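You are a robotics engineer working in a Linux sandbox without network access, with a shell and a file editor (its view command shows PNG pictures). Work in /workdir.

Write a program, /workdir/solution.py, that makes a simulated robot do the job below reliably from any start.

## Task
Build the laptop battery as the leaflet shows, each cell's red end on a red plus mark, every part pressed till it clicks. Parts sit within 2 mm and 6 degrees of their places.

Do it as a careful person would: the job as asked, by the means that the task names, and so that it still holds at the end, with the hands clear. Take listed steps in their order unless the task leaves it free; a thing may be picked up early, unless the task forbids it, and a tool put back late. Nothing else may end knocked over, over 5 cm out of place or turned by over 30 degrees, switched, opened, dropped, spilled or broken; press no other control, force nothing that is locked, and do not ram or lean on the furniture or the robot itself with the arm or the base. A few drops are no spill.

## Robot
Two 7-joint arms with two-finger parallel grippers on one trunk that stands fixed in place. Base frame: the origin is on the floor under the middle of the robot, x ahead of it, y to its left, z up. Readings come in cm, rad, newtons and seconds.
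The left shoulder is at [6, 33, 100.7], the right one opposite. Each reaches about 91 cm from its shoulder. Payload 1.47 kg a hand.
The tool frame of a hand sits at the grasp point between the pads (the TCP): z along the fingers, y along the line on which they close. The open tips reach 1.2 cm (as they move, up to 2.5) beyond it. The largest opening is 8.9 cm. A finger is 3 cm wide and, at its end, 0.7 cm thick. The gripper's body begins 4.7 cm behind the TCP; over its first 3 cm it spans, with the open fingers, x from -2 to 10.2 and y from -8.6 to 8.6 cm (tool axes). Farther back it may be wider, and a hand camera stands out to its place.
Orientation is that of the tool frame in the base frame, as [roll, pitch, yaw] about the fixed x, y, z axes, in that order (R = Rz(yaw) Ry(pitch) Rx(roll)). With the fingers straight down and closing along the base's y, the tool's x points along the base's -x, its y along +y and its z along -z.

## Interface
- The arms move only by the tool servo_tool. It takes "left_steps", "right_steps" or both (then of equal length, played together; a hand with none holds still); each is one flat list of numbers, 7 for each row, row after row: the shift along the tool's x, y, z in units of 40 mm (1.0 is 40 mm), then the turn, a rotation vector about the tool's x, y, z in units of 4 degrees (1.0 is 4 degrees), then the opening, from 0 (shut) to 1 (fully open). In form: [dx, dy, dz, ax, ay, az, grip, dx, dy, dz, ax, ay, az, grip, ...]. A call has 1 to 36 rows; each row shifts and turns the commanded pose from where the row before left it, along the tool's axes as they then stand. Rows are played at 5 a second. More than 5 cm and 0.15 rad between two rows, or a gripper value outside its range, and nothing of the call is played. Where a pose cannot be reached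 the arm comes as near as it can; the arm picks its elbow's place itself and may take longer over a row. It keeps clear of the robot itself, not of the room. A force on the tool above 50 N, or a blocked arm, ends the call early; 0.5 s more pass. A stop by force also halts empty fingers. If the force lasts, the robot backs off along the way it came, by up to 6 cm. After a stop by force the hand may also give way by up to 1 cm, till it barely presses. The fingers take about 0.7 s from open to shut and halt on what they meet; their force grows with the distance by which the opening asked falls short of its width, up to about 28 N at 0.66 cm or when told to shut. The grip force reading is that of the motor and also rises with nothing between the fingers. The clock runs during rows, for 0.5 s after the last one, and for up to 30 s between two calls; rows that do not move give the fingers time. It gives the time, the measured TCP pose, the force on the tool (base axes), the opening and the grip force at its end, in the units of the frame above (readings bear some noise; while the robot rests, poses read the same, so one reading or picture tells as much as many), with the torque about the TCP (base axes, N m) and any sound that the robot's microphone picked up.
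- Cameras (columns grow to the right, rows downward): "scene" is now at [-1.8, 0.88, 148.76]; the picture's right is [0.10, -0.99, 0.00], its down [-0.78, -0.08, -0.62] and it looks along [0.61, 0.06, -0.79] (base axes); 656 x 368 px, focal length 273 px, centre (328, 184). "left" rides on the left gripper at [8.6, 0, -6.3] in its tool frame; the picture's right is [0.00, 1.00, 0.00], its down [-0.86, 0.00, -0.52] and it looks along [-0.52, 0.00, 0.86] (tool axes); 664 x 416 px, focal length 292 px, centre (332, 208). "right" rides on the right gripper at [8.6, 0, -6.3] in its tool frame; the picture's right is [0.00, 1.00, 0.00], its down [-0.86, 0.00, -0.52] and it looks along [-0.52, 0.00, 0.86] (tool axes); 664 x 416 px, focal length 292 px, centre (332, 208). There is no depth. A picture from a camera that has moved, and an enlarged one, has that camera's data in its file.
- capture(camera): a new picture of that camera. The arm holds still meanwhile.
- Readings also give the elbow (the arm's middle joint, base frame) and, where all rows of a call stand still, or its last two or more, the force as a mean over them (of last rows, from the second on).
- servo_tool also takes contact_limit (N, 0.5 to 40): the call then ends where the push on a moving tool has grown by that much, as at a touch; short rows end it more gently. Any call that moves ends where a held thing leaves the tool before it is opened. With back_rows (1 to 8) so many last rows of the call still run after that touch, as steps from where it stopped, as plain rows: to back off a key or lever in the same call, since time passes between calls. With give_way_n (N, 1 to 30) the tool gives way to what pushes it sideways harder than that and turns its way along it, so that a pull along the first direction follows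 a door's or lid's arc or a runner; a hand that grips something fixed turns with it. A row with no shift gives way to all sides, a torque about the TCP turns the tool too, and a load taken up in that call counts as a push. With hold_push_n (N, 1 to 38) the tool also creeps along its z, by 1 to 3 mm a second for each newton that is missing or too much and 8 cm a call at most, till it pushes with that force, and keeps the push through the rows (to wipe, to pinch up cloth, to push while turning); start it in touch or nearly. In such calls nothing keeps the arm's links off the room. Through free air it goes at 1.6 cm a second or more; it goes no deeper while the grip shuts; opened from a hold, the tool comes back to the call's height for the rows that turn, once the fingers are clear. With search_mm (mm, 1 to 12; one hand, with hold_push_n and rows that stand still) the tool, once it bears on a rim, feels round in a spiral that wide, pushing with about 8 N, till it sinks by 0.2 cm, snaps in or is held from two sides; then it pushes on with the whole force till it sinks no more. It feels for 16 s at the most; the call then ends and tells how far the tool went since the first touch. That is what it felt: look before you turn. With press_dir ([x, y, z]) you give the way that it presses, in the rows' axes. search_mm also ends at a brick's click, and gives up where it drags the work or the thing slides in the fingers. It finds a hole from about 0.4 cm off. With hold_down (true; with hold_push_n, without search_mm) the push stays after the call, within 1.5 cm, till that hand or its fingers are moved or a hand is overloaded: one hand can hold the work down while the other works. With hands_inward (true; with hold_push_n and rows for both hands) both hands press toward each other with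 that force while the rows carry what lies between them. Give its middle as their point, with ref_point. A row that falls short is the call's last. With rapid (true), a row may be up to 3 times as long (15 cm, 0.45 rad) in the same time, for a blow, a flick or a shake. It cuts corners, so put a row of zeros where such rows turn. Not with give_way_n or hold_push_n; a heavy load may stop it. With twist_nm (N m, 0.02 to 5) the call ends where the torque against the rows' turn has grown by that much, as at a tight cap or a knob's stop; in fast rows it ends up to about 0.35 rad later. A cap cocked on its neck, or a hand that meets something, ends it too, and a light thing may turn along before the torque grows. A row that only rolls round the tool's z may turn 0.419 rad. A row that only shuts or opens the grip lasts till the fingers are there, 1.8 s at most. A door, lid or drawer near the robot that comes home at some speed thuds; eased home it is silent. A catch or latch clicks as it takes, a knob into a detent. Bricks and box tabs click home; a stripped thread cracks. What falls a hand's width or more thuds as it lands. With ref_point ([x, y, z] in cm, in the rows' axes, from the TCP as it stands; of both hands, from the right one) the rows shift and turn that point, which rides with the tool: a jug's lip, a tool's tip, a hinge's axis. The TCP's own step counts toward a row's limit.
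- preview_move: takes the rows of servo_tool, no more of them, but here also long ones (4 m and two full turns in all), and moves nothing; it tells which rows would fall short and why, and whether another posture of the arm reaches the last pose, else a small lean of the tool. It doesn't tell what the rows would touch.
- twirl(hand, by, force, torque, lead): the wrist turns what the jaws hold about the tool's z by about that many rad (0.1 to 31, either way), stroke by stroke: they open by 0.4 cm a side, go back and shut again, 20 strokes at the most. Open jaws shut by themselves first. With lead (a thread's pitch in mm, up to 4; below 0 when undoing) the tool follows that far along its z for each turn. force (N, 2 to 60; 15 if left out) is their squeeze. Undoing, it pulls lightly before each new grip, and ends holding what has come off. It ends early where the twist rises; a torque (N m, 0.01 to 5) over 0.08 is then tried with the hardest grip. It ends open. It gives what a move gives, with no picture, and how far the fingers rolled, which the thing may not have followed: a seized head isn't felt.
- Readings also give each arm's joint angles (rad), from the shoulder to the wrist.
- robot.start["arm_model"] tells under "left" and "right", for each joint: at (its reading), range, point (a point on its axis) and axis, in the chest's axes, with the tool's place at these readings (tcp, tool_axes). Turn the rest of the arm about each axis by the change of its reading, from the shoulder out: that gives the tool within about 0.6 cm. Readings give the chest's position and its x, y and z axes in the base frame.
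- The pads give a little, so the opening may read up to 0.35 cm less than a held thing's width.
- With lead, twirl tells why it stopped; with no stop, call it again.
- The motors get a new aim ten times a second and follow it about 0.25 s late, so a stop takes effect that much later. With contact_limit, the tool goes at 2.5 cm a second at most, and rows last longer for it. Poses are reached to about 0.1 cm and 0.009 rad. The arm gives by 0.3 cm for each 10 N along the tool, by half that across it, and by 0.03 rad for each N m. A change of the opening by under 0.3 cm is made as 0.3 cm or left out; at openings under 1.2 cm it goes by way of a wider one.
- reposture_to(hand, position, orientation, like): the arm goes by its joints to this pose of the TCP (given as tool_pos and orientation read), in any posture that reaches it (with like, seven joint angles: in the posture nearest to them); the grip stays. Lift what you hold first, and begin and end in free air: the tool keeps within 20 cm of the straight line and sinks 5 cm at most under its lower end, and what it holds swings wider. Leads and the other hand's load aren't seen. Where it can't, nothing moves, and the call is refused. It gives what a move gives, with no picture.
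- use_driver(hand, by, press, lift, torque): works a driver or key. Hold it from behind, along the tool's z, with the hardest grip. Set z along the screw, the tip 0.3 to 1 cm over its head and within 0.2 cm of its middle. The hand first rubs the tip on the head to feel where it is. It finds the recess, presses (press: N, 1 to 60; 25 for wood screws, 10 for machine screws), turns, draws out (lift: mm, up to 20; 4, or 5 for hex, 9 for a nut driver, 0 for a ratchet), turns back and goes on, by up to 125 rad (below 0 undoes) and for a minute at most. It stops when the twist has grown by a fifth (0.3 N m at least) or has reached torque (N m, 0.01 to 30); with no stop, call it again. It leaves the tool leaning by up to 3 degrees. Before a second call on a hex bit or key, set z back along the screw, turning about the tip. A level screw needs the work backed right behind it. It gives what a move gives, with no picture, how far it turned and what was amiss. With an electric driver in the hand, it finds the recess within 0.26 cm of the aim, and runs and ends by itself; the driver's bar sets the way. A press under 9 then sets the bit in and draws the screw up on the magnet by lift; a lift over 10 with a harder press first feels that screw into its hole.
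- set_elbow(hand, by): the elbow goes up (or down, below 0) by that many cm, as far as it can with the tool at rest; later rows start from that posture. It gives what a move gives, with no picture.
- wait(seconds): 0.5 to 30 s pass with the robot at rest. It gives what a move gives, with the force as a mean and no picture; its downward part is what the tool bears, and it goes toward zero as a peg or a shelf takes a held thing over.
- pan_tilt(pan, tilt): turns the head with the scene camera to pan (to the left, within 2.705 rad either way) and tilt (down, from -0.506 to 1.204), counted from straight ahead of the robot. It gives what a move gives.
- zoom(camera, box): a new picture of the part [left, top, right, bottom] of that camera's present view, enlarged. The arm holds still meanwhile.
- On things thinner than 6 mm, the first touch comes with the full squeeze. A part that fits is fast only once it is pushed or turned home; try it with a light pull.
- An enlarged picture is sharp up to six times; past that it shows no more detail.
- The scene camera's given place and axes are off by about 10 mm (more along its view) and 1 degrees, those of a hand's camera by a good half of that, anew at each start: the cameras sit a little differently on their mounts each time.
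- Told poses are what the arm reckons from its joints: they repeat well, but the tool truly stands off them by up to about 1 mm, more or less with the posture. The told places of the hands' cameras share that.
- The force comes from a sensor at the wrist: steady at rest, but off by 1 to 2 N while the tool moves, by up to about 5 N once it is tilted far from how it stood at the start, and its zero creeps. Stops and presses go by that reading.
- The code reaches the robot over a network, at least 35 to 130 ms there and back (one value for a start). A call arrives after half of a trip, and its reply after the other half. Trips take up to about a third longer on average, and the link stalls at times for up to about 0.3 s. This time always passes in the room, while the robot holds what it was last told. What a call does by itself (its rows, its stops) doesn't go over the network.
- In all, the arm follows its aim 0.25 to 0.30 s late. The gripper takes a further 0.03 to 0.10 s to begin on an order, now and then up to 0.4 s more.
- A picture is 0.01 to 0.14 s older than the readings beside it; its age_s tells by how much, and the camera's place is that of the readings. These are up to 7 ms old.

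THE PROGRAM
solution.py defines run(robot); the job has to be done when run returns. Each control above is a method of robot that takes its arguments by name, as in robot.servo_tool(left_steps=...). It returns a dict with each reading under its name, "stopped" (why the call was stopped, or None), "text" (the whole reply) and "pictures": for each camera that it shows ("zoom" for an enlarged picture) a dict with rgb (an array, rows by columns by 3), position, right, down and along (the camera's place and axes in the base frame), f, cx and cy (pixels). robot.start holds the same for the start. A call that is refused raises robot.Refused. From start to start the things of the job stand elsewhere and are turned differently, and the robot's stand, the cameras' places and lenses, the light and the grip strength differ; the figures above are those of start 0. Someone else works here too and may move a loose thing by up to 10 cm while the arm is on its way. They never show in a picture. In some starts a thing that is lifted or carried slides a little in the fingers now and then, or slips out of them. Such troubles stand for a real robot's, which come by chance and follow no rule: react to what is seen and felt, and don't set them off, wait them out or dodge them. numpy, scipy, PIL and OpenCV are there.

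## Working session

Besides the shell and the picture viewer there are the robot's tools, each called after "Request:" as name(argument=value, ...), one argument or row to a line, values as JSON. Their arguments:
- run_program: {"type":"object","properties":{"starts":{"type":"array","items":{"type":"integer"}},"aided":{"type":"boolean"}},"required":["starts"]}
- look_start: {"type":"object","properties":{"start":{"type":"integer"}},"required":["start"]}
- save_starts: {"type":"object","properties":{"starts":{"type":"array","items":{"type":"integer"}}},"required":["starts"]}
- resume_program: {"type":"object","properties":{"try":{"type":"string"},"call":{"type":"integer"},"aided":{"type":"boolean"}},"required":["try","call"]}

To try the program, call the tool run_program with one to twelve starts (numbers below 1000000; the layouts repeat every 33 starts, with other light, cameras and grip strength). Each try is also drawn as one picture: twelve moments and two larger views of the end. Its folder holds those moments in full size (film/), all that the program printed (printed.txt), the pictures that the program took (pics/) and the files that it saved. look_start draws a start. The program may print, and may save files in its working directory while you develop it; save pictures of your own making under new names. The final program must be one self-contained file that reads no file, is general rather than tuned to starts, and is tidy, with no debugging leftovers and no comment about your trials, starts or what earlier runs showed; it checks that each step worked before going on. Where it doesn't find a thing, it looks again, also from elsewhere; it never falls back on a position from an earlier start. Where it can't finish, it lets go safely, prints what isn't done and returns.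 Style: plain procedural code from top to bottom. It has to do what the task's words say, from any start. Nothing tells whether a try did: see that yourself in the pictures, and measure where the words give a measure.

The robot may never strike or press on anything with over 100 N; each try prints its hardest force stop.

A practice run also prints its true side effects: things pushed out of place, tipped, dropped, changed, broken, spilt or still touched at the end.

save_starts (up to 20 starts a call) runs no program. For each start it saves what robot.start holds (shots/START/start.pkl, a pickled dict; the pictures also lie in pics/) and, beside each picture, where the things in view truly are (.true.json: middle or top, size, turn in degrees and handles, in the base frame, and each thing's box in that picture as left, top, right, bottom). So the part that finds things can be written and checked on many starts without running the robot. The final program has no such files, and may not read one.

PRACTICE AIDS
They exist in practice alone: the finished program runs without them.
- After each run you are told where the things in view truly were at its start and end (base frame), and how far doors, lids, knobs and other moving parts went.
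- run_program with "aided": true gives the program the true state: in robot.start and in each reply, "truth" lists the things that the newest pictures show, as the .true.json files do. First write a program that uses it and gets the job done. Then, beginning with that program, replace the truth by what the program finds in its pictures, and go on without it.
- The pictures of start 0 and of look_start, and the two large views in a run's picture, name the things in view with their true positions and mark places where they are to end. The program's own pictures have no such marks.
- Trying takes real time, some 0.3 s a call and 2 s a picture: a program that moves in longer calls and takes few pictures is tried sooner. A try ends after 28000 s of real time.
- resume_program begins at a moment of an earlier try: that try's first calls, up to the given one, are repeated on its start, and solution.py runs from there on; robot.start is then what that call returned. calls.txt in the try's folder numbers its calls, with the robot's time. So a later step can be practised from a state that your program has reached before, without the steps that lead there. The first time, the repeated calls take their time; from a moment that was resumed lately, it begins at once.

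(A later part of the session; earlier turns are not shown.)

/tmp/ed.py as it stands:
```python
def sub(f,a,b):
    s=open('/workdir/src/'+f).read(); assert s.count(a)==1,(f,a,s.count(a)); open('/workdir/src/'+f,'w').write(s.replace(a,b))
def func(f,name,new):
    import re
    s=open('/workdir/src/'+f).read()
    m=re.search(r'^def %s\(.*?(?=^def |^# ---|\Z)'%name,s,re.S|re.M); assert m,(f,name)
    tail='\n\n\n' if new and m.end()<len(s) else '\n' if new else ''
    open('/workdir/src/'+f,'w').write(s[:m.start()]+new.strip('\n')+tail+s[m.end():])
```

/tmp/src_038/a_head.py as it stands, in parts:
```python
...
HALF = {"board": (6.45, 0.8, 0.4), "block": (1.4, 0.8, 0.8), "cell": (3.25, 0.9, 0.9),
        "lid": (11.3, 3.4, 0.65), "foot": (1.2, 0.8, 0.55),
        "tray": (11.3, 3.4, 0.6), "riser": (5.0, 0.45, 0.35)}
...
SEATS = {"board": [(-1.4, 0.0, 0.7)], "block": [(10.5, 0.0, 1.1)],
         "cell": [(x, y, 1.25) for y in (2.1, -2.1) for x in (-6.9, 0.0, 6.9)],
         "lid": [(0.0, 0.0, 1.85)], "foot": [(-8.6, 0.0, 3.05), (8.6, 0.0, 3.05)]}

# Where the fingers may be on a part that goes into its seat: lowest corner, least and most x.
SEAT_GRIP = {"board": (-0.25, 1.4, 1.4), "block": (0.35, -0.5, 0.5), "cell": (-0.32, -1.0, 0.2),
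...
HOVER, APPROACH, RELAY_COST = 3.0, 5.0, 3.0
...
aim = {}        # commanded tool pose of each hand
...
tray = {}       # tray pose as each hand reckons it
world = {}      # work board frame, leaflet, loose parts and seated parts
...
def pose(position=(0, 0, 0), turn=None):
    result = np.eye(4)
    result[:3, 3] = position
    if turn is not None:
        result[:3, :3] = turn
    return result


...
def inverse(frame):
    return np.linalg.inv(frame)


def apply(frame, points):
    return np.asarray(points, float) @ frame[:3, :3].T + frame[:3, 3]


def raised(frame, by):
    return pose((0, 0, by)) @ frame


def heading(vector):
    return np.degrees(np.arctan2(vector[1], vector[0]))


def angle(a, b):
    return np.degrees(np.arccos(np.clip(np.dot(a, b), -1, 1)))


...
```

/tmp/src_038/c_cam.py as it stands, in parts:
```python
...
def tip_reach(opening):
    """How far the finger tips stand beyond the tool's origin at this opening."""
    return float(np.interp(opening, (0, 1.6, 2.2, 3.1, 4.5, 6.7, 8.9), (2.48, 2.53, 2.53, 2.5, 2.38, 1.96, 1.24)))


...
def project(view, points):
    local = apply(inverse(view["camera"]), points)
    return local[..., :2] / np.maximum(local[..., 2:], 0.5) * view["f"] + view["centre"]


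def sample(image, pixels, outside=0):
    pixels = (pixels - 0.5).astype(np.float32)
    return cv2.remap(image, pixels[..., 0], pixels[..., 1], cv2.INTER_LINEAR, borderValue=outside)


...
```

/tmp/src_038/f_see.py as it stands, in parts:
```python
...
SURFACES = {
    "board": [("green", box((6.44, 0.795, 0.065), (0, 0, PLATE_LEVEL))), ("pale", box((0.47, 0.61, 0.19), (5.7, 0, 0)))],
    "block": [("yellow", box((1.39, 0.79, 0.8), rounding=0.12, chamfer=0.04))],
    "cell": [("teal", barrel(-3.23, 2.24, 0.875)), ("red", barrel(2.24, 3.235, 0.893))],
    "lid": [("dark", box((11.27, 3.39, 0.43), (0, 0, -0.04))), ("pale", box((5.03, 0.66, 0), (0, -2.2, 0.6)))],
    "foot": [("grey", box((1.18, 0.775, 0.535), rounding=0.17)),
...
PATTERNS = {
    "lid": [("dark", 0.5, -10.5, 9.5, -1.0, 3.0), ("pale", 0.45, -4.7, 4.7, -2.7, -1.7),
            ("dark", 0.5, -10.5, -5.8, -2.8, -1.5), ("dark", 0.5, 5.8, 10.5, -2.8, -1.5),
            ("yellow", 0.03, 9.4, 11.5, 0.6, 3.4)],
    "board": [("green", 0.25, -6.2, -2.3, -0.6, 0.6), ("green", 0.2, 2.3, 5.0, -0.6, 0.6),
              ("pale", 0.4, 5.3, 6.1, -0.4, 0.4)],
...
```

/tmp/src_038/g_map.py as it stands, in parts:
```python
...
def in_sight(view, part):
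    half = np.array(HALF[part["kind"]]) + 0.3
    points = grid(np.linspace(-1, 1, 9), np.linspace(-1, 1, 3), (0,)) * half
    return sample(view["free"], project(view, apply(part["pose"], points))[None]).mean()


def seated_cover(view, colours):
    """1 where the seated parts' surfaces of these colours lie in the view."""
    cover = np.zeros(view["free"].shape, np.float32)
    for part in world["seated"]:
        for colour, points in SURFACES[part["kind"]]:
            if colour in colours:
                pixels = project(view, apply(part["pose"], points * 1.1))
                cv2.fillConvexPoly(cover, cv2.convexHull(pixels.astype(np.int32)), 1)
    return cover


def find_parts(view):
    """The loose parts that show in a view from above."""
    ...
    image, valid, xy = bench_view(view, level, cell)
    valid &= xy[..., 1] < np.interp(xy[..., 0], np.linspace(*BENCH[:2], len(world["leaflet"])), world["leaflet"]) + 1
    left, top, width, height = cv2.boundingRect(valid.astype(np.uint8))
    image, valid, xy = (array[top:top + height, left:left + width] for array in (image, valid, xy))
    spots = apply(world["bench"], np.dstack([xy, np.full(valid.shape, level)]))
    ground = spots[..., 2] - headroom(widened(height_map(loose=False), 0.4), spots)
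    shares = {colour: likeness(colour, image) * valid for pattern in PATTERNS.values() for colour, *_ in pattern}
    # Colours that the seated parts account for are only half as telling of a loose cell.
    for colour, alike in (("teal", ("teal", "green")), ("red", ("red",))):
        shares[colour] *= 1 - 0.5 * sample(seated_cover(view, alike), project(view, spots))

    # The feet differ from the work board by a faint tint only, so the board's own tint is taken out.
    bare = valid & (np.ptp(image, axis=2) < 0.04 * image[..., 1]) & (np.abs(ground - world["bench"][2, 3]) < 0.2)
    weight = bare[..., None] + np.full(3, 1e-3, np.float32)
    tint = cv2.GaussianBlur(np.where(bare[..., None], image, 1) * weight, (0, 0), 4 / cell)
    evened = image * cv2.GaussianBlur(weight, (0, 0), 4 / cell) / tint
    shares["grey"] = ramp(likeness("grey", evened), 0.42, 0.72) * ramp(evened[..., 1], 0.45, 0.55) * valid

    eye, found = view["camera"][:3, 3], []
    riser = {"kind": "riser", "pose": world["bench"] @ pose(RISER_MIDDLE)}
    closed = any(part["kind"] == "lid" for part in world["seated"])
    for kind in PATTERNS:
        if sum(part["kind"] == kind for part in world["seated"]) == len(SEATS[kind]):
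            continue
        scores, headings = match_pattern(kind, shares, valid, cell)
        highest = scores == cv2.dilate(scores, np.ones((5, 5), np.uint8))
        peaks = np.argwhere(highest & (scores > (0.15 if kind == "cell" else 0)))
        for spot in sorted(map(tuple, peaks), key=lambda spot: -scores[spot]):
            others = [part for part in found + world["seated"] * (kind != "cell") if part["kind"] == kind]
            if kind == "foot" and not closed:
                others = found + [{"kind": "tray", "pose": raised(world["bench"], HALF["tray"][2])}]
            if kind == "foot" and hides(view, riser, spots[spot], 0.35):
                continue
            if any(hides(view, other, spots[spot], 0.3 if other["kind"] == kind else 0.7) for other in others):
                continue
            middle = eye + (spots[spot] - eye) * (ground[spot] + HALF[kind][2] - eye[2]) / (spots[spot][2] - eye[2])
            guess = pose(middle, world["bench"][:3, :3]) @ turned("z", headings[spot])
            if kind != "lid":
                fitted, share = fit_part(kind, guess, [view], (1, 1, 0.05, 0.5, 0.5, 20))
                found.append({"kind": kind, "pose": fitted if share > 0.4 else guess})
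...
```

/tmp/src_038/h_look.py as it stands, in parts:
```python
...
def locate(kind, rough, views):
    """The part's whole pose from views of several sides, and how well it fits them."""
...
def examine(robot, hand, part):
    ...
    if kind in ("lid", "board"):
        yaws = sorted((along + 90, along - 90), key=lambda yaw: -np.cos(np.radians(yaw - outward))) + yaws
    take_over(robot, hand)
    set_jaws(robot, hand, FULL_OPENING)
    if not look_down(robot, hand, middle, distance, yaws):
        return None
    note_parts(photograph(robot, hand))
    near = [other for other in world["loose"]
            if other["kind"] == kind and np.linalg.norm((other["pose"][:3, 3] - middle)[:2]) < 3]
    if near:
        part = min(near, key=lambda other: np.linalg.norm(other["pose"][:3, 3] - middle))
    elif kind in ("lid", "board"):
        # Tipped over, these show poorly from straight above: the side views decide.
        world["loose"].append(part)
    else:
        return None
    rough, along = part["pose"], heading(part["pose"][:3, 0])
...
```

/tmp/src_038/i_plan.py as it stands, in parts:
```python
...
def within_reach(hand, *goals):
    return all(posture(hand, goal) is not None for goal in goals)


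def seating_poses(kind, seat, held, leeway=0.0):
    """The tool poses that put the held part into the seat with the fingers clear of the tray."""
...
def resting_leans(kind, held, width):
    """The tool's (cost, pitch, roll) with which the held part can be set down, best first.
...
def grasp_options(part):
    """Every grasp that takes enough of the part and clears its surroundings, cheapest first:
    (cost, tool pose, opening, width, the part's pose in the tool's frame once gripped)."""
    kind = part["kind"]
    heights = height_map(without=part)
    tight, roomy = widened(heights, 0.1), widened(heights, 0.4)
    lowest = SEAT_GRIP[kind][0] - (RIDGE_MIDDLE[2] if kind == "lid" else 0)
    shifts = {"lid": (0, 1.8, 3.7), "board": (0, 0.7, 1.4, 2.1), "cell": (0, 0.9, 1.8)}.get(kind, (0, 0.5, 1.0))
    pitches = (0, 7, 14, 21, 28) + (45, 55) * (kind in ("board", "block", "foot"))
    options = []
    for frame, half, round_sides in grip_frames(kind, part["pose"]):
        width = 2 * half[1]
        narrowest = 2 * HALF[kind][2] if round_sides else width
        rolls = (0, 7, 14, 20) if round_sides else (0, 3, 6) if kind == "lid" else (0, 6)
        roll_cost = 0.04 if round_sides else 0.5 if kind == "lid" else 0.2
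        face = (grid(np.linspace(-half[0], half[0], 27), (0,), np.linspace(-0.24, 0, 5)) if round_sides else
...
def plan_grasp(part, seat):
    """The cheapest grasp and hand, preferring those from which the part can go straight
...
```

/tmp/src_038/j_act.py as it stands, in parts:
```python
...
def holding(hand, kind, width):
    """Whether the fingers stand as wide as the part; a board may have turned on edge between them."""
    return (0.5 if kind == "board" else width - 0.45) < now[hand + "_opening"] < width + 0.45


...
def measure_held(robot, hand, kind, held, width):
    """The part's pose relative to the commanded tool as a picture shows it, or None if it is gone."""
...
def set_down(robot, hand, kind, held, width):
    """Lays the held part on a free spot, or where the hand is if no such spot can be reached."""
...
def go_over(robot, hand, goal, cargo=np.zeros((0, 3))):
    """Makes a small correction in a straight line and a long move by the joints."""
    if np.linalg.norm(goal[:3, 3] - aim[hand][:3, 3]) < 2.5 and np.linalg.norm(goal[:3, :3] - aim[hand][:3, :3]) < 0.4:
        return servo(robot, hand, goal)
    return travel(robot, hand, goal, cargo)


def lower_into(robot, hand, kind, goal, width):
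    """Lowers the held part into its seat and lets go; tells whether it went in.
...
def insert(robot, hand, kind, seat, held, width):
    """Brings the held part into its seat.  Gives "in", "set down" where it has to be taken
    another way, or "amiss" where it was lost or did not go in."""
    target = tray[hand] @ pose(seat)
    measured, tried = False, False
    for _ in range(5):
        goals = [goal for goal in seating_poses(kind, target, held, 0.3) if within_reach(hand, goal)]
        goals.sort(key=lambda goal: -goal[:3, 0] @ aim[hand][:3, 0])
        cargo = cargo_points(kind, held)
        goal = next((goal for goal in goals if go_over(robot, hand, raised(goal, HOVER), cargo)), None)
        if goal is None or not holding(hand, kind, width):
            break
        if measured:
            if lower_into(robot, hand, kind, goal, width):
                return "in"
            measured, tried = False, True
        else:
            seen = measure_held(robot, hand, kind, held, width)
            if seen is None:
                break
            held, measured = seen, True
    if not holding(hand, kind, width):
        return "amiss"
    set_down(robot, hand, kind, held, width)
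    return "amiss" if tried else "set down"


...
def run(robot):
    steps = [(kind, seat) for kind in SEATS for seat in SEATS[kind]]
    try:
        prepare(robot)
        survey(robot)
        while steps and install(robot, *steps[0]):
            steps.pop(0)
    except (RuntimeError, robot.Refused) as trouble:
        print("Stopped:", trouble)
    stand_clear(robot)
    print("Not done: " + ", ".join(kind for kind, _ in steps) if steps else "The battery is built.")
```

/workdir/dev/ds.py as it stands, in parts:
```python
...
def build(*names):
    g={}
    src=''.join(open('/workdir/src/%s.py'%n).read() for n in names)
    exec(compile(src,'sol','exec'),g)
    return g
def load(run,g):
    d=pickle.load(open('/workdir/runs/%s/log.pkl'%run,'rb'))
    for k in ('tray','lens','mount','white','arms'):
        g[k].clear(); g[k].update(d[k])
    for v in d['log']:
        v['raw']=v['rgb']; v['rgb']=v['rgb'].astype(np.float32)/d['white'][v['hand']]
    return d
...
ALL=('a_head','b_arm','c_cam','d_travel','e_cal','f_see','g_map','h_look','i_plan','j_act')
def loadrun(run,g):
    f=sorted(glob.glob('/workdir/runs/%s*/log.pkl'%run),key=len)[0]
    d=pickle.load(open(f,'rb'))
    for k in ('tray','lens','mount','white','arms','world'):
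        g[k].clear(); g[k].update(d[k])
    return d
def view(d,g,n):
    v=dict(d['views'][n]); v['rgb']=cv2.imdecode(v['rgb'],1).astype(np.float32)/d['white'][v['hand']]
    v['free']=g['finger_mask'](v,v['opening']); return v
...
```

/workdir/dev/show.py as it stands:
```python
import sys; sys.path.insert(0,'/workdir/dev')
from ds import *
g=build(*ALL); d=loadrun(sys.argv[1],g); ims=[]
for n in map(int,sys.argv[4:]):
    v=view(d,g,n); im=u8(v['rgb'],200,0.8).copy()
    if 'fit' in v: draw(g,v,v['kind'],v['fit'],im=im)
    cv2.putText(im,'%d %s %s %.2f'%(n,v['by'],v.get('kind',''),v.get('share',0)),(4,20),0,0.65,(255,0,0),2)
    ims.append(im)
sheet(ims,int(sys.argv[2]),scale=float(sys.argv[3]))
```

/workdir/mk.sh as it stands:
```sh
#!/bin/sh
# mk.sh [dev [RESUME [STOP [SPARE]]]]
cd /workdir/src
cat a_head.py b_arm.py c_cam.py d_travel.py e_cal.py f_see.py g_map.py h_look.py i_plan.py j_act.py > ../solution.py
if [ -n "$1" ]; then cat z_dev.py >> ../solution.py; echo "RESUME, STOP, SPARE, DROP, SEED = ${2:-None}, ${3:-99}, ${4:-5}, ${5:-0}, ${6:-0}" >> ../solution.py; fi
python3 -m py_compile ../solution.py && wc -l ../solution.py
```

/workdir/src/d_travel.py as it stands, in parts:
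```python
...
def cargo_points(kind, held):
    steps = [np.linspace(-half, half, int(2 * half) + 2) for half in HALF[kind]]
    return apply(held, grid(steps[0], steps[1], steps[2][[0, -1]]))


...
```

```bash
cd /tmp && cat > /tmp/e1.py <<'EOF'
from ed import *
sub('g_map.py','''    for colour, alike in (("teal", ("teal", "green")), ("red", ("red",))):
        shares[colour] *= 1 - 0.5 * sample(seated_cover(view, alike), project(view, spots))''','''    for colour in ("teal", "red"):
        shares[colour] *= 1 - 0.5 * sample(seated_cover(view, colour), project(view, spots))''')
func('g_map.py','seated_cover','''
def seated_cover(view, colour):
    """1 where the seated parts' surfaces of this colour lie in the view."""
    cover = np.zeros(view["free"].shape, np.float32)
    for part in world["seated"]:
        for shade, points in SURFACES[part["kind"]]:
            if shade == colour:
                pixels = project(view, apply(part["pose"], points * 1.1))
                cv2.fillConvexPoly(cover, cv2.convexHull(pixels.astype(np.int32)), 1)
    return cover
''')
sub('g_map.py','''    closed = any(part["kind"] == "lid" for part in world["seated"])
    for kind in PATTERNS:
        if sum(part["kind"] == kind for part in world["seated"]) == len(SEATS[kind]):
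            continue
''','''    whole_tray = {"kind": "tray", "pose": raised(world["bench"], HALF["tray"][2])}
    wanted = [kind for kind, _ in STEPS[len(world["seated"]):]]
    for kind in filter(wanted.count, PATTERNS):
''')
sub('g_map.py','''            others = [part for part in found + world["seated"] * (kind != "cell") if part["kind"] == kind]
            if kind == "foot" and not closed:
                others = found + [{"kind": "tray", "pose": raised(world["bench"], HALF["tray"][2])}]
''','''            others = [part for part in found if kind in (part["kind"], "foot")]
            others += [part for part in world["seated"] if part["kind"] == kind == "foot"]
            if kind != wanted[0]:
                # Only a part of the kind in work can have come to lie on the tray.
                others.append(whole_tray)
''')
sub('a_head.py','''         "lid": [(0.0, 0.0, 1.85)], "foot": [(-8.6, 0.0, 3.05), (8.6, 0.0, 3.05)]}
''','''         "lid": [(0.0, 0.0, 1.85)], "foot": [(-8.6, 0.0, 3.05), (8.6, 0.0, 3.05)]}
STEPS = [(kind, seat) for kind in SEATS for seat in SEATS[kind]]
''')
sub('j_act.py','''    steps = [(kind, seat) for kind in SEATS for seat in SEATS[kind]]
''','''    steps = list(STEPS)
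''')
sub('h_look.py','''np.linalg.norm((other["pose"][:3, 3] - middle)[:2]) < 3]''','''np.linalg.norm((other["pose"][:3, 3] - middle)[:2]) < 6]''')
sub('i_plan.py','''"board": (0, 0.7, 1.4, 2.1)''','''"board": (0, 0.7, 1.05, 1.4, 2.1)''')
sub('j_act.py','''    measured, tried = False, False
''','''    measured, tried, goals = False, False, []
''')
EOF
python3 /tmp/e1.py; cd /workdir; cat > /tmp/t13.py <<'EOF'
import sys,time; sys.path.insert(0,'/workdir/dev')
from ds import *
for name,top,vs in (('039_start66',13,(14,15,16)),('039_start66',17,(18,19,20)),('039_start66',21,(22,23,24))):
    g=build(*ALL); d=loadrun(name,g); globals().update(g)
    import pickle,glob
    world.update(pickle.load(open(sorted(glob.glob('/workdir/runs/%s*/snap0.pkl'%name))[0],'rb'))['world'])
    world['missed']=[]; world['laid']=[]
    P=[p for p in find_parts(view(d,g,top)) if p['kind']=='board']
    p=P[0] if P else {'pose':d['views'][vs[-1]]['guess']}
    t=time.time(); f,s=locate('board',p['pose'],[view(d,g,n) for n in vs]); t=time.time()-t
    T=[t for t in d['views'][vs[-1]]['truth'] if t['name'].split()[-1]=='board' and 'work' not in t['name']]
    part={'kind':'board','pose':f}; rest=[p for p in world['loose'] if p['kind']!='board']; world['loose']=rest+[part]
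    print(name,len(P),np.round((inverse(world['bench'])@f)[:3],2).tolist(),round(s,2),'%.1fs'%t,'ERR',np.round(f[:3,3]-T[0]['centre'],2))
    t=time.time(); print(len(grasp_options(part))); r=plan_grasp(part,SEATS['board'][0])
    if r is None: print('NONE'); continue
    hand,tool,opening,width,held=r
    print('  ',hand,'w %.2f o %.2f'%(width,opening),'lean %.0f'%angle(-tool[:3,2],(0,0,1)),'tip',np.round(apply(inverse(world['bench'])@tool,(0,0,tip_reach(width))),2),'in part',np.round(apply(inverse(held),(0,0,tip_reach(width))),2),np.round(resting_leans('board',held,width)[:3],1).tolist(),len(seating_poses('board',tray[hand],held,0.3)),'%.1fs'%(time.time()-t))
EOF
python3 /tmp/t13.py
```

```text
039_start66 1 [[1.0, 0.01, 0.0, -1.33], [-0.01, 1.0, -0.01, -4.33], [-0.0, 0.01, 1.0, 0.36]] 0.59 2.9s ERR [ 0.06  0.04 -0.05]
8
   left w 4.00 o 5.20 lean 1 tip [-1.34 -5.38  0.15] in part [ 0.   -1.05 -0.2 ] [[0.0, 0.0, 0.0], [0.4, 5.0, 0.0], [0.8, -5.0, 0.0]] 0 4.0s
039_start66 1 [[1.0, 0.01, 0.0, -1.33], [-0.01, 1.0, -0.03, -4.35], [-0.0, 0.03, 1.0, 0.38]] 0.57 3.1s ERR [ 0.04  0.04 -0.03]
8
   left w 4.00 o 5.20 lean 2 tip [-1.34 -5.39  0.14] in part [-0.   -1.05 -0.2 ] [[0.0, 0.0, 0.0], [0.4, 5.0, 0.0], [0.8, -5.0, 0.0]] 0 4.0s
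039_start66 1 [[1.0, 0.01, -0.0, -1.33], [-0.01, 1.0, -0.02, -4.34], [0.0, 0.02, 1.0, 0.36]] 0.58 3.3s ERR [ 0.06  0.05 -0.05]
8
   left w 4.00 o 5.20 lean 1 tip [-1.35 -5.38  0.14] in part [-0.   -1.05 -0.2 ] [[0.0, 0.0, 0.0], [0.4, 5.0, 0.0], [0.8, -5.0, 0.0]] 0 4.1s
```

```bash
cd /tmp && cat > /tmp/e2.py <<'EOF'
from ed import *
func('j_act.py','insert','''
def insert(robot, hand, kind, seat, held, width):
    """Brings the held part into its seat.  Gives "in", "set down" where it has to be taken
    another way, or "amiss" where it was lost or something was in its way."""
    target = tray[hand] @ pose(seat)
    measured, hindered = False, False
    for _ in range(5):
        goals = [goal for goal in seating_poses(kind, target, held, 0.3) if within_reach(hand, goal)]
        goals.sort(key=lambda goal: -goal[:3, 0] @ aim[hand][:3, 0])
        cargo = cargo_points(kind, held)
        goal = next((goal for goal in goals if go_over(robot, hand, raised(goal, HOVER), cargo)), None)
        if goal is None or not holding(hand, kind, width):
            hindered = hindered or bool(goals)
            break
        if measured:
            if lower_into(robot, hand, kind, goal, width):
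                return "in"
            measured, hindered = False, True
        else:
            seen = measure_held(robot, hand, kind, held, width)
            if seen is None:
                break
            held, measured = seen, True
    if not holding(hand, kind, width):
        return "amiss"
    set_down(robot, hand, kind, held, width)
    return "amiss" if hindered else "set down"
''')
EOF
python3 /tmp/e2.py; cd /workdir; for r in 66:140 69:985 75:1030 67:515; do s=${r%%:*}; t=${r##*:}; echo $s; awk -v t=$t '$2>=t-2 && $2<=t+3 {print NR": "substr($0,1,110)}' runs/039_start$s/calls.txt; done; grep -n "step\|TESTDROP" runs/039_start67/say.txt | head -12
```

```text
66
98: 98 138.0 s servo_tool
99: 99 138.9 s servo_tool
100: 100 139.9 s servo_tool
101: 101 141.2 s servo_tool
69
653: 653 983.5 s servo_tool
654: 654 984.4 s servo_tool
655: 655 985.4 s servo_tool
656: 656 987.0 s servo_tool
75
648: 648 1028.8 s servo_tool
649: 649 1030.1 s servo_tool
650: 650 1031.5 s servo_tool
67
355: 355 513.2 s servo_tool
356: 356 514.2 s servo_tool
357: 357 515.1 s servo_tool
358: 358 516.5 s servo_tool
3:[ 105] == step 0 board call 75
14:[ 186] == step 1 block call 134
24:[ 264] == step 2 cell call 190
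29:[ 310]    TESTDROP 0.93 True [-8.6, 1.7, 4.2]
41:[ 403] == step 3 cell call 281
51:[ 472] == step 4 cell call 330
55:[ 515]    TESTDROP 0.85 True [3.8, 1.5, 4.5]
86:[ 828] == step 5 cell call 560
101:[ 980] == step 6 cell call 666
120:[1165] == step 7 cell call 799
153:[1655] == step 8 lid call 1113
157:[1692]    TESTDROP 0.85 True [0.2, 2.1, 6.1]
```

```bash
cd /workdir; sed -n 51,153p runs/039_start67/say.txt | cut -c1-150 | grep -v "plan \|pick ok\|repost"; ./mk.sh dev "[('039_start66',0,101),('039_start69',6,656),('039_start75',5,650),('039_start67',4,358)]" 1 6
```

```text
[ 472] == step 4 cell call 330
[ 488] examine left cell [48.1, 16.5, 75.7] v45 ERR [0.13, 0.0, -0.02] yaw -0 tilt 9/0 sh 0.86
[ 515]    TESTDROP 0.85 True [3.8, 1.5, 4.5]
[ 515]  insert AMISS
[ 537] SURVEY False fo ce li ce ce ce fo 
[ 545] examine right cell [61.4, -2.1, 76.7] v51 FAILED sh 0.87
[ 570] SURVEY False ce li fo ce ce ce fo 
[ 578] examine right cell [61.9, -2.6, 76.7] v56 FAILED sh 0.82
[ 628] SURVEY True li ce fo ce ce ce fo 
[ 641] examine left cell [45.7, 2.5, 75.8] v69 ERR [0.03, 0.02, 0.06] yaw 0 tilt 9/0 sh 0.86
[ 663]    STOPPED stopped in row 5 (left hand): the held thing left the tool; the commanded pose is now the measured one
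[ 663]  insert AMISS
[ 683] SURVEY False fo ce li ce ce ce fo 
[ 696] examine left cell [58.5, 33.2, 75.7] v77 ERR [0.1, 0.0, -0.04] yaw -0 tilt 9/0 sh 0.87
[ 712]    STOPPED stopped in row 7 (left hand): the held thing left the tool; the commanded pose is now the measured one
[ 712]  insert AMISS
[ 734] SURVEY False fo ce li ce ce ce fo 
[ 752] examine left cell [48.9, 0.9, 75.7] v85 ERR [0.03, 0.03, 0.0] yaw 0 tilt 10/0 sh 0.87
[ 788]  held v86 [-0.15, 0.1, 0.12] [-0.0, 0.1, 0.2] sh 0.62/0.64 ERR [0.1, 0.02, 0.05] yaw 0 tilt 5/0 off [0.1, 0.05, 0.03]
[ 793]   feel True over seat [0.09, -0.03, 1.15] [1.6, -0.3, -0.3]
[ 798]   EASE to -0.02  [[2.0, 0.0, 2.0], [0.0, 1.0, 3.0], [-0.0, 1.0, 4.0]]
[ 801]  insert in
[ 808]   feel True over seat [0.01, 0.03, 0.58] [-0.4, 0.6, 0.0]
[ 815]   press clicked [[-1.0, 0.0, 8.0], [-0.0, 0.0, 6.0], [-0.0, -0.0, 6.0]]
[ 828]  check v88 True [-0.0, -0.03, 0.11] [-0.0, -0.5, -0.5] sh 0.68 ERR [0.05, 0.06, 0.04] yaw -0 tilt 21/0
[ 828] == step 5 cell call 560
[ 836] examine right cell [61.4, -1.8, 76.8] v90 FAILED sh 0.79
[ 859] SURVEY False ce li fo ce ce fo 
[ 866] examine right cell [61.4, -2.6, 76.7] v95 FAILED sh 0.85
[ 913] SURVEY True li ce fo fo ce ce 
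[ 923] examine left cell [61.3, 27.9, 75.7] v108 ERR [0.13, 0.02, 0.01] yaw -0 tilt 9/0 sh 0.88
[ 946]  held v109 [-0.13, 0.07, 0.04] [-0.0, -0.2, 0.1] sh 0.75/0.75 ERR [0.06, -0.01, -0.04] yaw 0 tilt 9/0 off [0.06, 0.06, -0.01]
[ 952]   feel True over seat [0.02, 0.02, 0.54] [0.8, 0.6, -1.7]
[ 954]  insert in
[ 962]   feel True over seat [0.07, -0.01, 0.52] [-0.2, 0.9, 0.1]
[ 967]   press clicked [[-0.0, 1.0, 6.0], [0.0, -0.0, 6.0], [-0.0, -0.0, 6.0]]
[ 980]  check v111 True [-0.02, -0.01, 0.15] [-0.0, 0.3, 0.2] sh 0.71 ERR [0.07, 0.08, 0.08] yaw 0 tilt 12/0
[ 980] == step 6 cell call 666
[ 988] examine right cell [61.3, -1.8, 76.8] v113 FAILED sh 0.84
[1012] SURVEY False ce li fo ce fo 
[1019] examine right cell [61.7, -2.6, 76.7] v118 FAILED sh 0.82
[1072] SURVEY True li ce fo fo ce 
[1086] examine right cell [69.9, -16.7, 75.7] v131 ERR [-0.04, -0.01, -0.05] yaw 0 tilt 9/0 sh 0.83
[1108]  held v132 [0.03, -0.05, 0.04] [0.0, 0.0, 0.0] sh 0.69/0.71 ERR [-0.04, -0.01, -0.09] yaw 0 tilt 9/0 off [-0.08, -0.03, 0.02]
[1112]   feel True over seat [-0.09, 0.12, 1.2] [-2.1, -0.3, 0.7]
[1117]   EASE to 0.38  [[-5.0, -1.0, 7.0], [-4.0, -1.0, 8.0], [-5.0, -2.0, 10.0]]
[1121]   feel True over seat [-0.12, 0.1, 1.24] [-2.7, 0.7, 1.2]
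[1126]   EASE to 0.52  [[-4.0, 0.0, 6.0], [-3.0, 0.0, 7.0], [-5.0, -1.0, 10.0]]
[1130]   feel True over seat [-0.04, 0.07, 1.13] [-0.8, -0.4, -0.2]
[1136]   EASE to -0.02  [[-3.0, -2.0, 4.0], [-3.0, -1.0, 5.0], [-2.0, -1.0, 6.0]]
[1139]  insert in
[1146]   feel True over seat [0.02, 0.02, 0.58] [-0.3, -0.3, 0.7]
[1153]   press clicked [[-0.0, -0.0, 5.0], [-0.0, 0.0, 5.0], [0.0, 0.0, 6.0]]
[1165]  check v134 True [-0.01, 0.03, 0.11] [0.0, 0.6, -0.4] sh 0.71 ERR [-0.07, 0.03, -0.02] yaw -0 tilt 41/1
[1165] == step 7 cell call 799
[1168] examine right cell [61.6, -2.1, 76.7] v136 FAILED sh 0.82
[1192] SURVEY False li fo ce fo 
[1199] examine right cell [61.7, -2.6, 76.7] v141 FAILED sh 0.84
[1249] SURVEY True li fo ce fo 
[1257] examine right cell [61.5, -2.3, 76.8] v152 FAILED sh 0.79
[1279] SURVEY False li fo ce fo 
[1286] examine right cell [61.4, -2.6, 76.7] v157 FAILED sh 0.84
[1336] SURVEY True li fo ce fo 
[1343] examine right cell [61.4, -1.8, 76.8] v168 FAILED sh 0.81
[1366] SURVEY False li fo ce fo 
[1373] examine right cell [61.7, -2.6, 76.7] v173 FAILED sh 0.85
[1421] SURVEY True li fo fo ce 
[1429] examine right cell [61.4, -1.8, 76.8] v184 FAILED sh 0.82
[1455] SURVEY False li fo fo ce 
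[1462] examine right cell [61.7, -2.6, 76.7] v189 FAILED sh 0.85
[1517] SURVEY True li fo fo ce 
[1531] examine right cell [61.5, -2.0, 76.5] v202 ERR [-0.01, -0.01, -0.03] yaw 1 tilt 135/1 sh 0.69
[1562]   feel True over seat [0.0, 0.03, 0.83] [-0.4, -0.3, 1.0]
[1566]  insert SET DOWN
[1578] examine right cell [51.5, -5.4, 75.7] v206 ERR [-0.04, 0.07, -0.04] yaw 0 tilt 115/0 sh 0.82
[1622]  held v207 [-0.09, -0.05, 0.09] [0.0, 0.2, 0.2] sh 0.69/0.69 ERR [-0.05, 0.02, -0.13] yaw 0 tilt 117/1 off [-0.07, 0.02, -0.0]
[1628]   feel True over seat [0.04, 0.07, 0.5] [-0.6, 0.1, 0.5]
[1630]  insert in
[1638]   feel True over seat [0.05, 0.05, 0.57] [-0.1, -0.3, 0.4]
[1644]   press clicked [[-0.0, -0.0, 7.0], [0.0, -0.0, 5.0], [0.0, 0.0, 6.0]]
[1655]  check v209 True [-0.0, 0.05, 0.17] [0.0, -0.0, -0.4] sh 0.72 ERR [-0.06, 0.02, 0.04] yaw -0 tilt 110/0
[1655] == step 8 lid call 1113
1630 ../solution.py
```

Request:
resume_program(
  try="039_start66",
  call=101,
  aided=true,
)

```text
start 66: the program ran to its end; ended at 291 s after 96 calls; force stops 0; side effects: none; picture: runs/040_start66/film.png
truly, at the start (base frame, cm): control board middle [52.0, 4.0, 75.9], turned -90.0 degrees; yellow contact block middle [56.2, -26.8, 75.6], turned 136.0 degrees; battery cell middle [51.9, 22.2, 75.7], turned 70.0 degrees; battery cell middle [74.9, -20.5, 75.7], turned 92.0 degrees; battery cell middle [52.1, 32.3, 75.7], turned -114.0 degrees; battery cell middle [46.7, -19.8, 75.7], turned -59.0 degrees; battery cell middle [43.8, 15.2, 75.7], turned -130.0 degrees; battery cell middle [69.8, -22.6, 75.7], turned -72.0 degrees; battery lid middle [71.7, 2.0, 75.9], turned -90.0 degrees; grey battery foot middle [61.7, 23.3, 75.3], turned 30.0 degrees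; grey battery foot middle [58.7, -16.6, 75.3], turned 72.0 degrees
truly, at the end (base frame, cm): control board middle [61.6, 3.4, 75.5], turned -90.0 degrees; yellow contact block middle [56.2, -26.8, 75.6], turned 136.0 degrees; battery cell middle [51.9, 22.2, 75.7], turned 70.0 degrees; battery cell middle [74.9, -20.5, 75.7], turned 92.0 degrees; battery cell middle [52.1, 32.3, 75.7], turned -114.0 degrees; battery cell middle [46.7, -19.8, 75.7], turned -59.0 degrees; battery cell middle [43.8, 15.2, 75.7], turned -130.0 degrees; battery cell middle [69.8, -22.6, 75.7], turned -72.0 degrees; battery lid middle [71.7, 2.0, 75.9], turned -90.0 degrees; grey battery foot middle [58.7, -16.6, 75.3], turned 72.0 degrees
resume ('039_start66', 0, 101) 141.2 141.2
Not done: block, cell, cell, cell, cell, cell, cell, lid, foot, foot
```

Request:
resume_program(
  try="039_start69",
  call=656,
  aided=true,
)

```text
start 69: the program ran to its end; ended at 1153 s after 111 calls; force stops 0; side effects: none; picture: runs/041_start69/film.png
truly, at the start (base frame, cm): control board middle [52.0, -1.0, 75.9], turned -90.0 degrees; yellow contact block middle [44.0, -17.7, 75.6], turned 138.0 degrees; battery cell middle [74.6, 16.3, 75.7], turned -121.0 degrees; battery cell middle [51.0, -26.6, 75.7], turned 113.0 degrees; battery cell middle [73.4, 23.6, 75.7], turned 23.0 degrees; battery cell middle [57.7, -31.2, 75.7], turned 94.0 degrees; battery cell middle [57.0, 30.5, 75.7], turned -120.0 degrees; battery cell middle [43.7, -3.3, 75.7], turned 142.0 degrees; battery lid middle [71.7, -3.0, 75.9], turned -90.0 degrees; grey battery foot middle [51.3, 23.3, 75.3], turned 101.0 degrees; grey battery foot middle [45.5, -21.6, 75.3], turned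 -167.0 degrees; battery work board middle [59.5, -3.0, 74.7], turned -90.0 degrees; battery shell middle [61.5, -3.0, 75.6], turned -90.0 degrees
truly, at the end (base frame, cm): control board middle [61.5, -1.6, 75.5], turned -90.0 degrees; yellow contact block middle [61.5, -13.5, 75.9], turned -91.0 degrees; battery cell middle [74.6, 16.3, 75.7], turned -121.0 degrees; battery cell middle [63.6, 3.9, 76.1], turned -90.0 degrees; battery cell middle [59.4, -3.0, 76.1], turned -90.0 degrees; battery cell middle [63.6, -9.9, 76.1], turned -90.0 degrees; battery cell middle [59.4, 3.9, 76.1], turned -90.0 degrees; battery cell middle [63.6, -3.0, 76.0], turned -90.0 degrees; battery lid middle [71.7, -3.0, 75.9], turned -90.0 degrees; grey battery foot middle [51.3, 23.3, 75.3], turned 101.0 degrees; grey battery foot middle [45.5, -21.6, 75.3], turned -167.0 degrees
resume ('039_start69', 6, 656) 987.0 987.0
Not done: cell, lid, foot, foot
```

Request:
resume_program(
  try="039_start75",
  call=650,
  aided=true,
)

```text
start 75: the program ran to its end; ended at 1499 s after 251 calls; force stops 0; side effects: none; picture: runs/042_start75/film.png
truly, at the start (base frame, cm): control board middle [42.0, 14.0, 75.9], turned -90.0 degrees; yellow contact block middle [47.5, -7.1, 75.6], turned -86.0 degrees; battery cell middle [40.5, 23.9, 75.7], turned -167.0 degrees; battery cell middle [58.3, -16.7, 75.7], turned 104.0 degrees; battery cell middle [62.3, 39.8, 75.7], turned -168.0 degrees; battery cell middle [63.0, -8.7, 75.7], turned -28.0 degrees; battery cell middle [38.1, 33.9, 75.7], turned 21.0 degrees; battery cell middle [42.8, -14.6, 75.7], turned -54.0 degrees; battery lid middle [62.0, 9.2, 75.9], turned 88.0 degrees; grey battery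 foot middle [43.0, 44.8, 75.3], turned 70.0 degrees; grey battery foot middle [37.1, 0.9, 75.3], turned -68.0 degrees; battery shell middle [51.5, 12.0, 75.6], turned -90.0 degrees; battery work board middle [49.5, 12.0, 74.7], turned -90.0 degrees; battery leaflet middle [82.4, 6.4, 87.3], turned -83.0 degrees; purple cloth middle [72.5, 66.0, 75.4], its own corners [[60.8, 71.1, 75.2], [63.0, 60.1, 74.1], [77.6, 56.2, 74.1], [81.4, 77.1, 74.1]], 34% lying open
truly, at the end (base frame, cm): control board middle [51.5, 13.4, 75.5], turned -90.0 degrees; yellow contact block middle [51.5, 1.5, 75.9], turned -91.0 degrees; battery cell middle [53.6, 18.9, 76.1], turned -90.0 degrees; battery cell middle [53.6, 5.1, 76.1], turned -90.0 degrees; battery cell middle [62.3, 39.7, 75.7], turned -168.0 degrees; battery cell middle [63.1, -8.6, 75.7], turned -28.0 degrees; battery cell middle [39.6, 6.1, 75.7], turned 150.0 degrees; battery cell middle [53.6, 12.0, 76.1], turned -90.0 degrees; battery lid middle [62.0, 9.2, 75.9], turned 88.0 degrees; grey battery foot middle [43.0, 44.8, 75.3], turned 70.0 degrees; grey battery foot middle [37.1, 0.9, 75.3], turned -68.0 degrees; battery work board middle [49.5, 12.0, 74.7], turned -90.0 degrees; battery shell middle [51.5, 12.0, 75.6], turned -90.0 degrees
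resume ('039_start75', 5, 650) 1031.5 1031.5
Stopped: too many inserts
Not done: cell, cell, cell, lid, foot, foot
```

Request:
resume_program(
  try="039_start67",
  call=358,
  aided=true,
)

```text
start 67: the program ran to its end; ended at 794 s after 173 calls; force stops 0; side effects: none; picture: runs/043_start67/film.png
truly, at the start (base frame, cm): control board middle [52.0, 4.0, 75.9], turned -90.0 degrees; yellow contact block middle [55.8, -27.7, 75.6], turned -109.0 degrees; battery cell middle [58.4, 33.0, 75.7], turned -9.0 degrees; battery cell middle [45.8, 2.5, 75.7], turned 104.0 degrees; battery cell middle [48.0, 16.3, 75.7], turned 162.0 degrees; battery cell middle [45.7, -14.3, 75.7], turned -32.0 degrees; battery cell middle [50.0, 28.7, 75.7], turned 68.0 degrees; battery cell middle [70.0, -16.7, 75.7], turned -78.0 degrees; battery lid middle [71.7, 2.0, 75.9], turned -90.0 degrees; grey battery foot middle [70.4, 22.5, 75.3], turned 113.0 degrees; grey battery foot middle [65.6, -12.3, 75.3], turned -54.0 degrees; battery work board middle [59.5, 2.0, 74.7], turned -90.0 degrees; battery shell middle [61.5, 2.0, 75.6], turned -90.0 degrees
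truly, at the end (base frame, cm): control board middle [61.6, 3.4, 75.5], turned -90.0 degrees; yellow contact block middle [61.6, -8.5, 75.9], turned -90.0 degrees; battery cell middle [60.9, 28.1, 75.7], turned -21.0 degrees; battery cell middle [49.3, 0.7, 75.7], turned 73.0 degrees; battery cell middle [63.7, -4.9, 76.1], turned -90.0 degrees; battery cell middle [63.7, 2.0, 76.1], turned -90.0 degrees; battery cell middle [63.7, 8.9, 76.1], turned -90.0 degrees; battery cell middle [69.9, -16.7, 75.7], turned -78.0 degrees; battery lid middle [71.7, 2.0, 75.9], turned -90.0 degrees; grey battery foot middle [70.4, 22.5, 75.3], turned 113.0 degrees; grey battery foot middle [65.6, -12.3, 75.3], turned -54.0 degrees
resume ('039_start67', 4, 358) 516.5 516.5
Not done: cell, cell, cell, lid, foot, foot
```

```bash
cd /workdir; for r in runs/04[0-3]_*; do echo $r; cut -c1-160 $r/say.txt; done
```

```text
runs/040_start66
[ 141] == step 0 board call 101
[ 157] examine left board [57.2, 3.3, 75.2] v4 ERR [0.05, 0.04, -0.01] yaw 0 tilt 0/2 sh 0.61
[ 157]  plan left w4.0 gap0.6 lean2 roll0 tip[-0.0, -1.05, -0.2]
[ 172]  pick ok sh 0.80 shift [-0.0, -0.05, -0.0] open 4.0 None
[ 182]    repost glide True before 0.30 after 0.01
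[ 196]   feel True over seat [0.03, -0.02, 0.79] [-0.3, 0.0, 1.4]
[ 199]  insert SET DOWN
[ 216] examine left board [47.7, 2.1, 75.2] v9 ERR [0.08, 0.07, -0.04] yaw 0 tilt 0/0 sh 0.70
[ 216]  plan left w1.6 gap0.6 lean0 roll0 tip[1.4, -0.0, -0.1]
[ 233]  pick ok sh 0.78 shift [-0.04, -0.02, -0.0] open 1.61 None
[ 242]    repost glide True before 0.27 after 0.01
[ 250]    repost glide True before 0.26 after 0.01
[ 251]  held v10 [-0.1, 0.08, 0.06] [-0.0, 0.3, -0.0] sh 0.90/0.91 ERR [0.14, 0.02, -0.07] yaw 0 tilt 1/0 off [0.04, 0.02, 0.01]
[ 257]   feel True over seat [0.04, 0.01, 0.12] [0.0, -0.6, 1.3]
[ 259]  insert in
[ 266]   feel True over seat [-0.0, -0.03, 0.12] [-0.1, -0.3, 1.3]
[ 274]   press clicked [[-2.0, 1.0, 12.0], [-3.0, 2.0, 14.0], [-5.0, 3.0, 17.0]]
[ 287]  check v12 True [0.01, 0.02, 0.05] [1.4, 0.1, 0.0] sh 0.67 ERR [-0.01, 0.01, 0.02] yaw 0 tilt 0/1
[ 291] real 170 s, cpu 17 {'servo_tool': [67.0, 107.0], 'reposture_to': [16.0, 36.0], 'capture': [2.0, 2.0], 'zoom': [11.0, 9.0]}
runs/041_start69
[ 987] == step 6 cell call 656
[ 992] examine left cell [73.6, 23.7, 75.7] v1 FAILED sh 0.69
[1012] SURVEY False ce fo li ce fo 
[1026] examine right cell [61.6, -0.8, 76.9] v8 ERR [-0.04, -0.01, 0.07] yaw -0 tilt 45/0 sh 0.71
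[1026]  plan right w6.5 gap0.6 lean7 roll0 tip[0.0, 0.88, 0.19]
[1042]  pick ok sh 0.65 shift [-0.03, -0.03, -0.0] open 6.53 None
[1051]    repost glide True before 0.29 after 0.01
[1065]   feel True over seat [0.01, 0.0, 0.92] [-0.4, 0.0, 0.0]
[1068]  insert SET DOWN
[1078] examine right cell [47.7, -3.1, 75.7] v12 ERR [-0.04, -0.06, 0.04] yaw -0 tilt 34/0 sh 0.85
[1078]  plan right w1.8 gap0.6 lean0 roll0 tip[-0.0, -0.0, -0.32]
[1093]  pick ok sh 0.87 shift [-0.01, 0.03, -0.0] open 1.85 None
[1102]    repost glide True before 0.25 after 0.01
[1110]    repost glide True before 0.28 after 0.01
[1111]  held v13 [0.02, -0.02, 0.02] [-0.0, 0.2, 0.1] sh 0.67/0.69 ERR [0.05, -0.03, 0.03] yaw -0 tilt 32/0 off [-0.04, -0.04, -0.02]
[1116]   feel True over seat [0.06, -0.03, 1.11] [-0.2, 0.0, -0.5]
[1120]   EASE to -0.04  [[0.0, -0.0, 1.0], [-0.0, -0.0, 2.0], [-0.0, -0.0, 4.0]]
[1123]  insert in
[1131]   feel True over seat [0.06, 0.03, 0.55] [-0.5, -0.1, 0.1]
[1137]   press clicked [[-0.0, -1.0, 6.0], [0.0, 0.0, 6.0], [0.0, 0.0, 6.0]]
[1149]  check v15 True [-0.02, -0.02, 0.19] [0.0, 0.5, -0.2] sh 0.73 ERR [-0.04, 0.01, 0.1] yaw -0 tilt 39/1
[1153] real 283 s, cpu 21 {'servo_tool': [75.0, 177.0], 'reposture_to': [20.0, 68.0], 'capture': [7.0, 8.0], 'zoom': [9.0, 10.0]}
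runs/042_start75
[1032] == step 5 cell call 650
[1045] examine left cell [43.2, 3.1, 75.6] v3 ERR [0.0, 0.11, -0.12] yaw 0 tilt 141/0 sh 0.80
[1045]  plan left w1.8 gap0.6 lean0 roll0 tip[-0.0, -0.0, -0.32]
[1064]  pick ok sh 0.86 shift [-0.0, 0.01, 0.0] open 1.84 None
[1072]   feel True over seat [0.05, -0.03, 0.54] [1.0, 0.2, 0.4]
[1075]  insert AMISS
[1099] SURVEY False li ce fo li ce ce fo 
[1116] examine left cell [43.6, 2.9, 75.6] v11 ERR [-0.01, 0.14, -0.11] yaw -0 tilt 139/0 sh 0.84
[1116]  plan left w1.8 gap0.6 lean0 roll0 tip[-0.0, -0.0, -0.32]
[1135]  pick ok sh 0.86 shift [-0.05, -0.0, 0.01] open 1.84 None
[1145]   feel True over seat [0.04, -0.04, 0.6] [0.9, 0.4, 0.0]
[1148]  insert AMISS
[1172] SURVEY False li ce fo li ce ce fo 
[1189] examine left cell [37.5, 12.0, 75.6] v19 ERR [0.03, 0.2, -0.07] yaw 0 tilt 133/0 sh 0.86
[1189]  plan left w1.8 gap0.6 lean0 roll0 tip[0.0, 0.0, -0.32]
[1208]  pick ok sh 0.87 shift [-0.01, 0.02, 0.0] open 1.81 None
[1217]   feel True over seat [0.06, -0.01, 0.6] [1.4, 0.8, 0.6]
[1220]  insert AMISS
[1244] SURVEY False li ce fo li ce ce fo 
[1262] examine left cell [37.6, 16.4, 75.6] v27 ERR [0.02, 0.15, -0.12] yaw 0 tilt 135/0 sh 0.85
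[1262]  plan left w1.8 gap0.6 lean0 roll0 tip[-0.0, -0.0, -0.32]
[1280]  pick ok sh 0.86 shift [0.02, 0.0, 0.0] open 1.81 None
[1289]   feel True over seat [0.01, 0.03, 0.55] [1.2, 0.6, 0.0]
[1292]  insert AMISS
[1317] SURVEY False li ce fo li ce ce fo 
[1335] examine left cell [36.6, 21.0, 75.6] v35 ERR [0.03, 0.23, -0.14] yaw -0 tilt 135/0 sh 0.84
[1335]  plan left w1.8 gap0.6 lean0 roll0 tip[0.0, -0.0, -0.32]
[1354]  pick ok sh 0.85 shift [-0.03, -0.04, 0.0] open 1.81 None
[1367]   feel True over seat [-0.01, -0.01, 0.54] [1.1, 0.3, 0.1]
[1370]  insert AMISS
[1395] SURVEY False li ce fo li ce ce fo 
[1408] examine right cell [40.5, -6.2, 75.6] v43 ERR [0.04, -0.04, -0.08] yaw 0 tilt 135/0 sh 0.83
[1408]  plan right w1.8 gap0.6 lean0 roll0 tip[-0.0, -0.0, -0.32]
[1423]  pick ok sh 0.87 shift [0.01, 0.0, 0.0] open 1.81 None
[1435]   feel True over seat [0.03, -0.01, 0.58] [-0.3, -0.3, -0.5]
[1438]  insert AMISS
[1461] SURVEY False li ce li ce ce fo fo 
[1476] examine left cell [39.5, 6.1, 75.6] v51 ERR [-0.01, 0.14, -0.1] yaw -0 tilt 135/0 sh 0.86
[1476]  plan left w1.8 gap0.6 lean0 roll0 tip[0.0, 0.0, -0.32]
[1492]  pick ok sh 0.74 shift [0.03, -0.05, 0.0] open 1.81 None
[1499] real 584 s, cpu 87 {'reposture_to': [63.0, 205.0], 'servo_tool': [136.0, 246.0], 'capture': [31.0, 30.0], 'zoom': [21.0, 19.0]}
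runs/043_start67
[ 516] == step 4 cell call 358
[ 521] examine left cell [48.1, 16.4, 75.6] v1 FAILED sh 0.00
[ 542] SURVEY False fo ce li ce ce ce fo 
[ 555] examine right cell [61.5, -1.9, 76.5] v8 ERR [-0.07, 0.01, -0.01] yaw 1 tilt 117/1 sh 0.73
[ 555]  plan right w6.5 gap0.6 lean1 roll-1 tip[-0.0, -0.9, -0.36]
[ 572]  pick ok sh 0.73 shift [-0.06, -0.05, -0.0] open 6.51 None
[ 586]   feel True over seat [0.03, 0.0, 0.69] [0.2, -0.2, 0.5]
[ 589]  insert SET DOWN
[ 604] examine left cell [45.8, 2.5, 75.7] v12 ERR [0.05, 0.03, -0.05] yaw 0 tilt 9/0 sh 0.85
[ 604]  plan left w1.8 gap0.6 lean0 roll0 tip[0.0, 0.0, -0.32]
[ 622]  pick ok sh 0.86 shift [-0.02, 0.0, 0.0] open 1.8 None
[ 626]    STOPPED stopped in row 5 (left hand): the held thing left the tool; the commanded pose is now the measured one
[ 626]  insert AMISS
[ 648] SURVEY False fo ce li ce ce ce fo 
[ 661] examine left cell [58.5, 33.2, 75.7] v20 ERR [0.12, 0.01, -0.02] yaw -0 tilt 9/0 sh 0.88
[ 661]  plan left w1.8 gap0.6 lean0 roll0 tip[0.0, -0.0, -0.32]
[ 676]  pick ok sh 0.86 shift [0.01, -0.01, 0.0] open 1.8 None
[ 678]    STOPPED stopped in row 7 (left hand): the held thing left the tool; the commanded pose is now the measured one
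[ 678]  insert AMISS
[ 698] SURVEY False fo ce li ce ce ce fo 
[ 713] examine right cell [51.5, -5.6, 75.6] v28 ERR [-0.02, 0.04, -0.06] yaw 0 tilt 117/0 sh 0.83
[ 713]  plan right w1.8 gap0.6 lean0 roll0 tip[0.0, -0.0, -0.32]
[ 732]  pick ok sh 0.87 shift [-0.03, -0.03, 0.0] open 1.8 None
[ 741]    repost glide True before 0.25 after 0.02
[ 751]    repost glide True before 0.30 after 0.00
[ 758]  held v29 [-0.04, -0.04, 0.08] [0.0, 0.3, 0.1] sh 0.70/0.71 ERR [-0.04, -0.04, -0.04] yaw 0 tilt 116/0 off [-0.06, 0.01, 0.05]
[ 764]   feel True over seat [0.06, -0.02, 0.58] [0.5, 0.0, -0.4]
[ 766]  insert in
[ 773]   feel True over seat [0.08, 0.05, 0.53] [-0.2, -0.3, 1.1]
[ 779]   press clicked [[-1.0, 0.0, 7.0], [-0.0, 0.0, 6.0], [0.0, -1.0, 5.0]]
[ 790]  check v31 True [-0.02, 0.04, 0.11] [0.0, 0.1, -0.1] sh 0.69 ERR [-0.06, 0.03, -0.02] yaw -0 tilt 106/0
[ 794] real 372 s, cpu 45 {'reposture_to': [38.0, 116.0], 'servo_tool': [103.0, 185.0], 'capture': [17.0, 15.0], 'zoom': [15.0, 13.0]}
```

```bash
cd /workdir; cat > /tmp/t14.py <<'EOF'
import sys,time; sys.path.insert(0,'/workdir/dev')
from ds import *
g=build(*ALL); d=loadrun('042_start75',g); globals().update(g)
loc=lambda p: np.round(apply(inverse(world['bench']),p),1).tolist()
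print([(p['kind'],loc(p['pose'][:3,3]),round(heading(p['pose'][:3,0])-heading(world['bench'][:3,0]))%360,round(angle(p['pose'][:3,2],(0,0,1)))) for p in world['loose']])
bf=g['best_fit']
def w(k,gs,vs,sl):
    r=bf(k,gs,vs,sl); print('      fit',k,loc(gs[0][:3,3]),'->',loc(r[0][:3,3]),'%.2f'%r[1]); return r
g['best_fit']=w
for n in range(0,13):
    v=view(d,g,n)
    if v['by'] not in('survey/w','examine/w'): continue
    print(n,v['by'],[(p['kind'],loc(p['pose'][:3,3]),round(heading(p['pose'][:3,0])-heading(world['bench'][:3,0]))%360,round(angle(p['pose'][:3,2],(0,0,1)))) for p in find_parts(v) if p['kind']=='lid'],
      [round(float(in_sight(v,p)),2) for p in world['loose'] if p['kind']=='lid'])
EOF
python3 /tmp/t14.py; python3 dev/show.py 042_start75 2 0.9 5 6 7 8
```

```text
[('lid', [-1.0, -1.0, 2.3], 0, 0), ('cell', [20.5, 11.5, 0.9], 62, 0), ('lid', [2.5, 10.4, 0.7], 178, 0), ('cell', [-27.9, 10.7, 0.9], 282, 0), ('foot', [-33.0, -8.7, 0.6], 162, 0), ('foot', [10.9, -14.4, 0.6], 22, 0)]
0 examine/w [] [0.81, 0.0]
      fit lid [3.1, 10.4, 0.7] -> [2.5, 10.4, 0.7] 0.82
4 survey/w [('lid', [2.5, 10.4, 0.7], 178, 0)] [0.89, 1.0]
      fit lid [1.4, 5.4, 0.7] -> [1.3, 5.1, 1.3] 0.10
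      fit lid [2.4, 6.9, 0.7] -> [2.2, 6.8, 0.6] 0.08
5 survey/w [] [0.96, 0.67]
      fit lid [2.2, 10.7, 0.7] -> [2.8, 10.5, 0.7] 0.80
6 survey/w [('lid', [2.8, 10.5, 0.7], 178, 0)] [0.74, 1.0]
7 survey/w [] [0.89, 0.11]
8 examine/w [] [0.81, 0.0]
      fit lid [3.1, 10.4, 0.7] -> [2.5, 10.4, 0.7] 0.83
12 survey/w [('lid', [2.5, 10.4, 0.7], 178, 0)] [0.89, 1.0]
```

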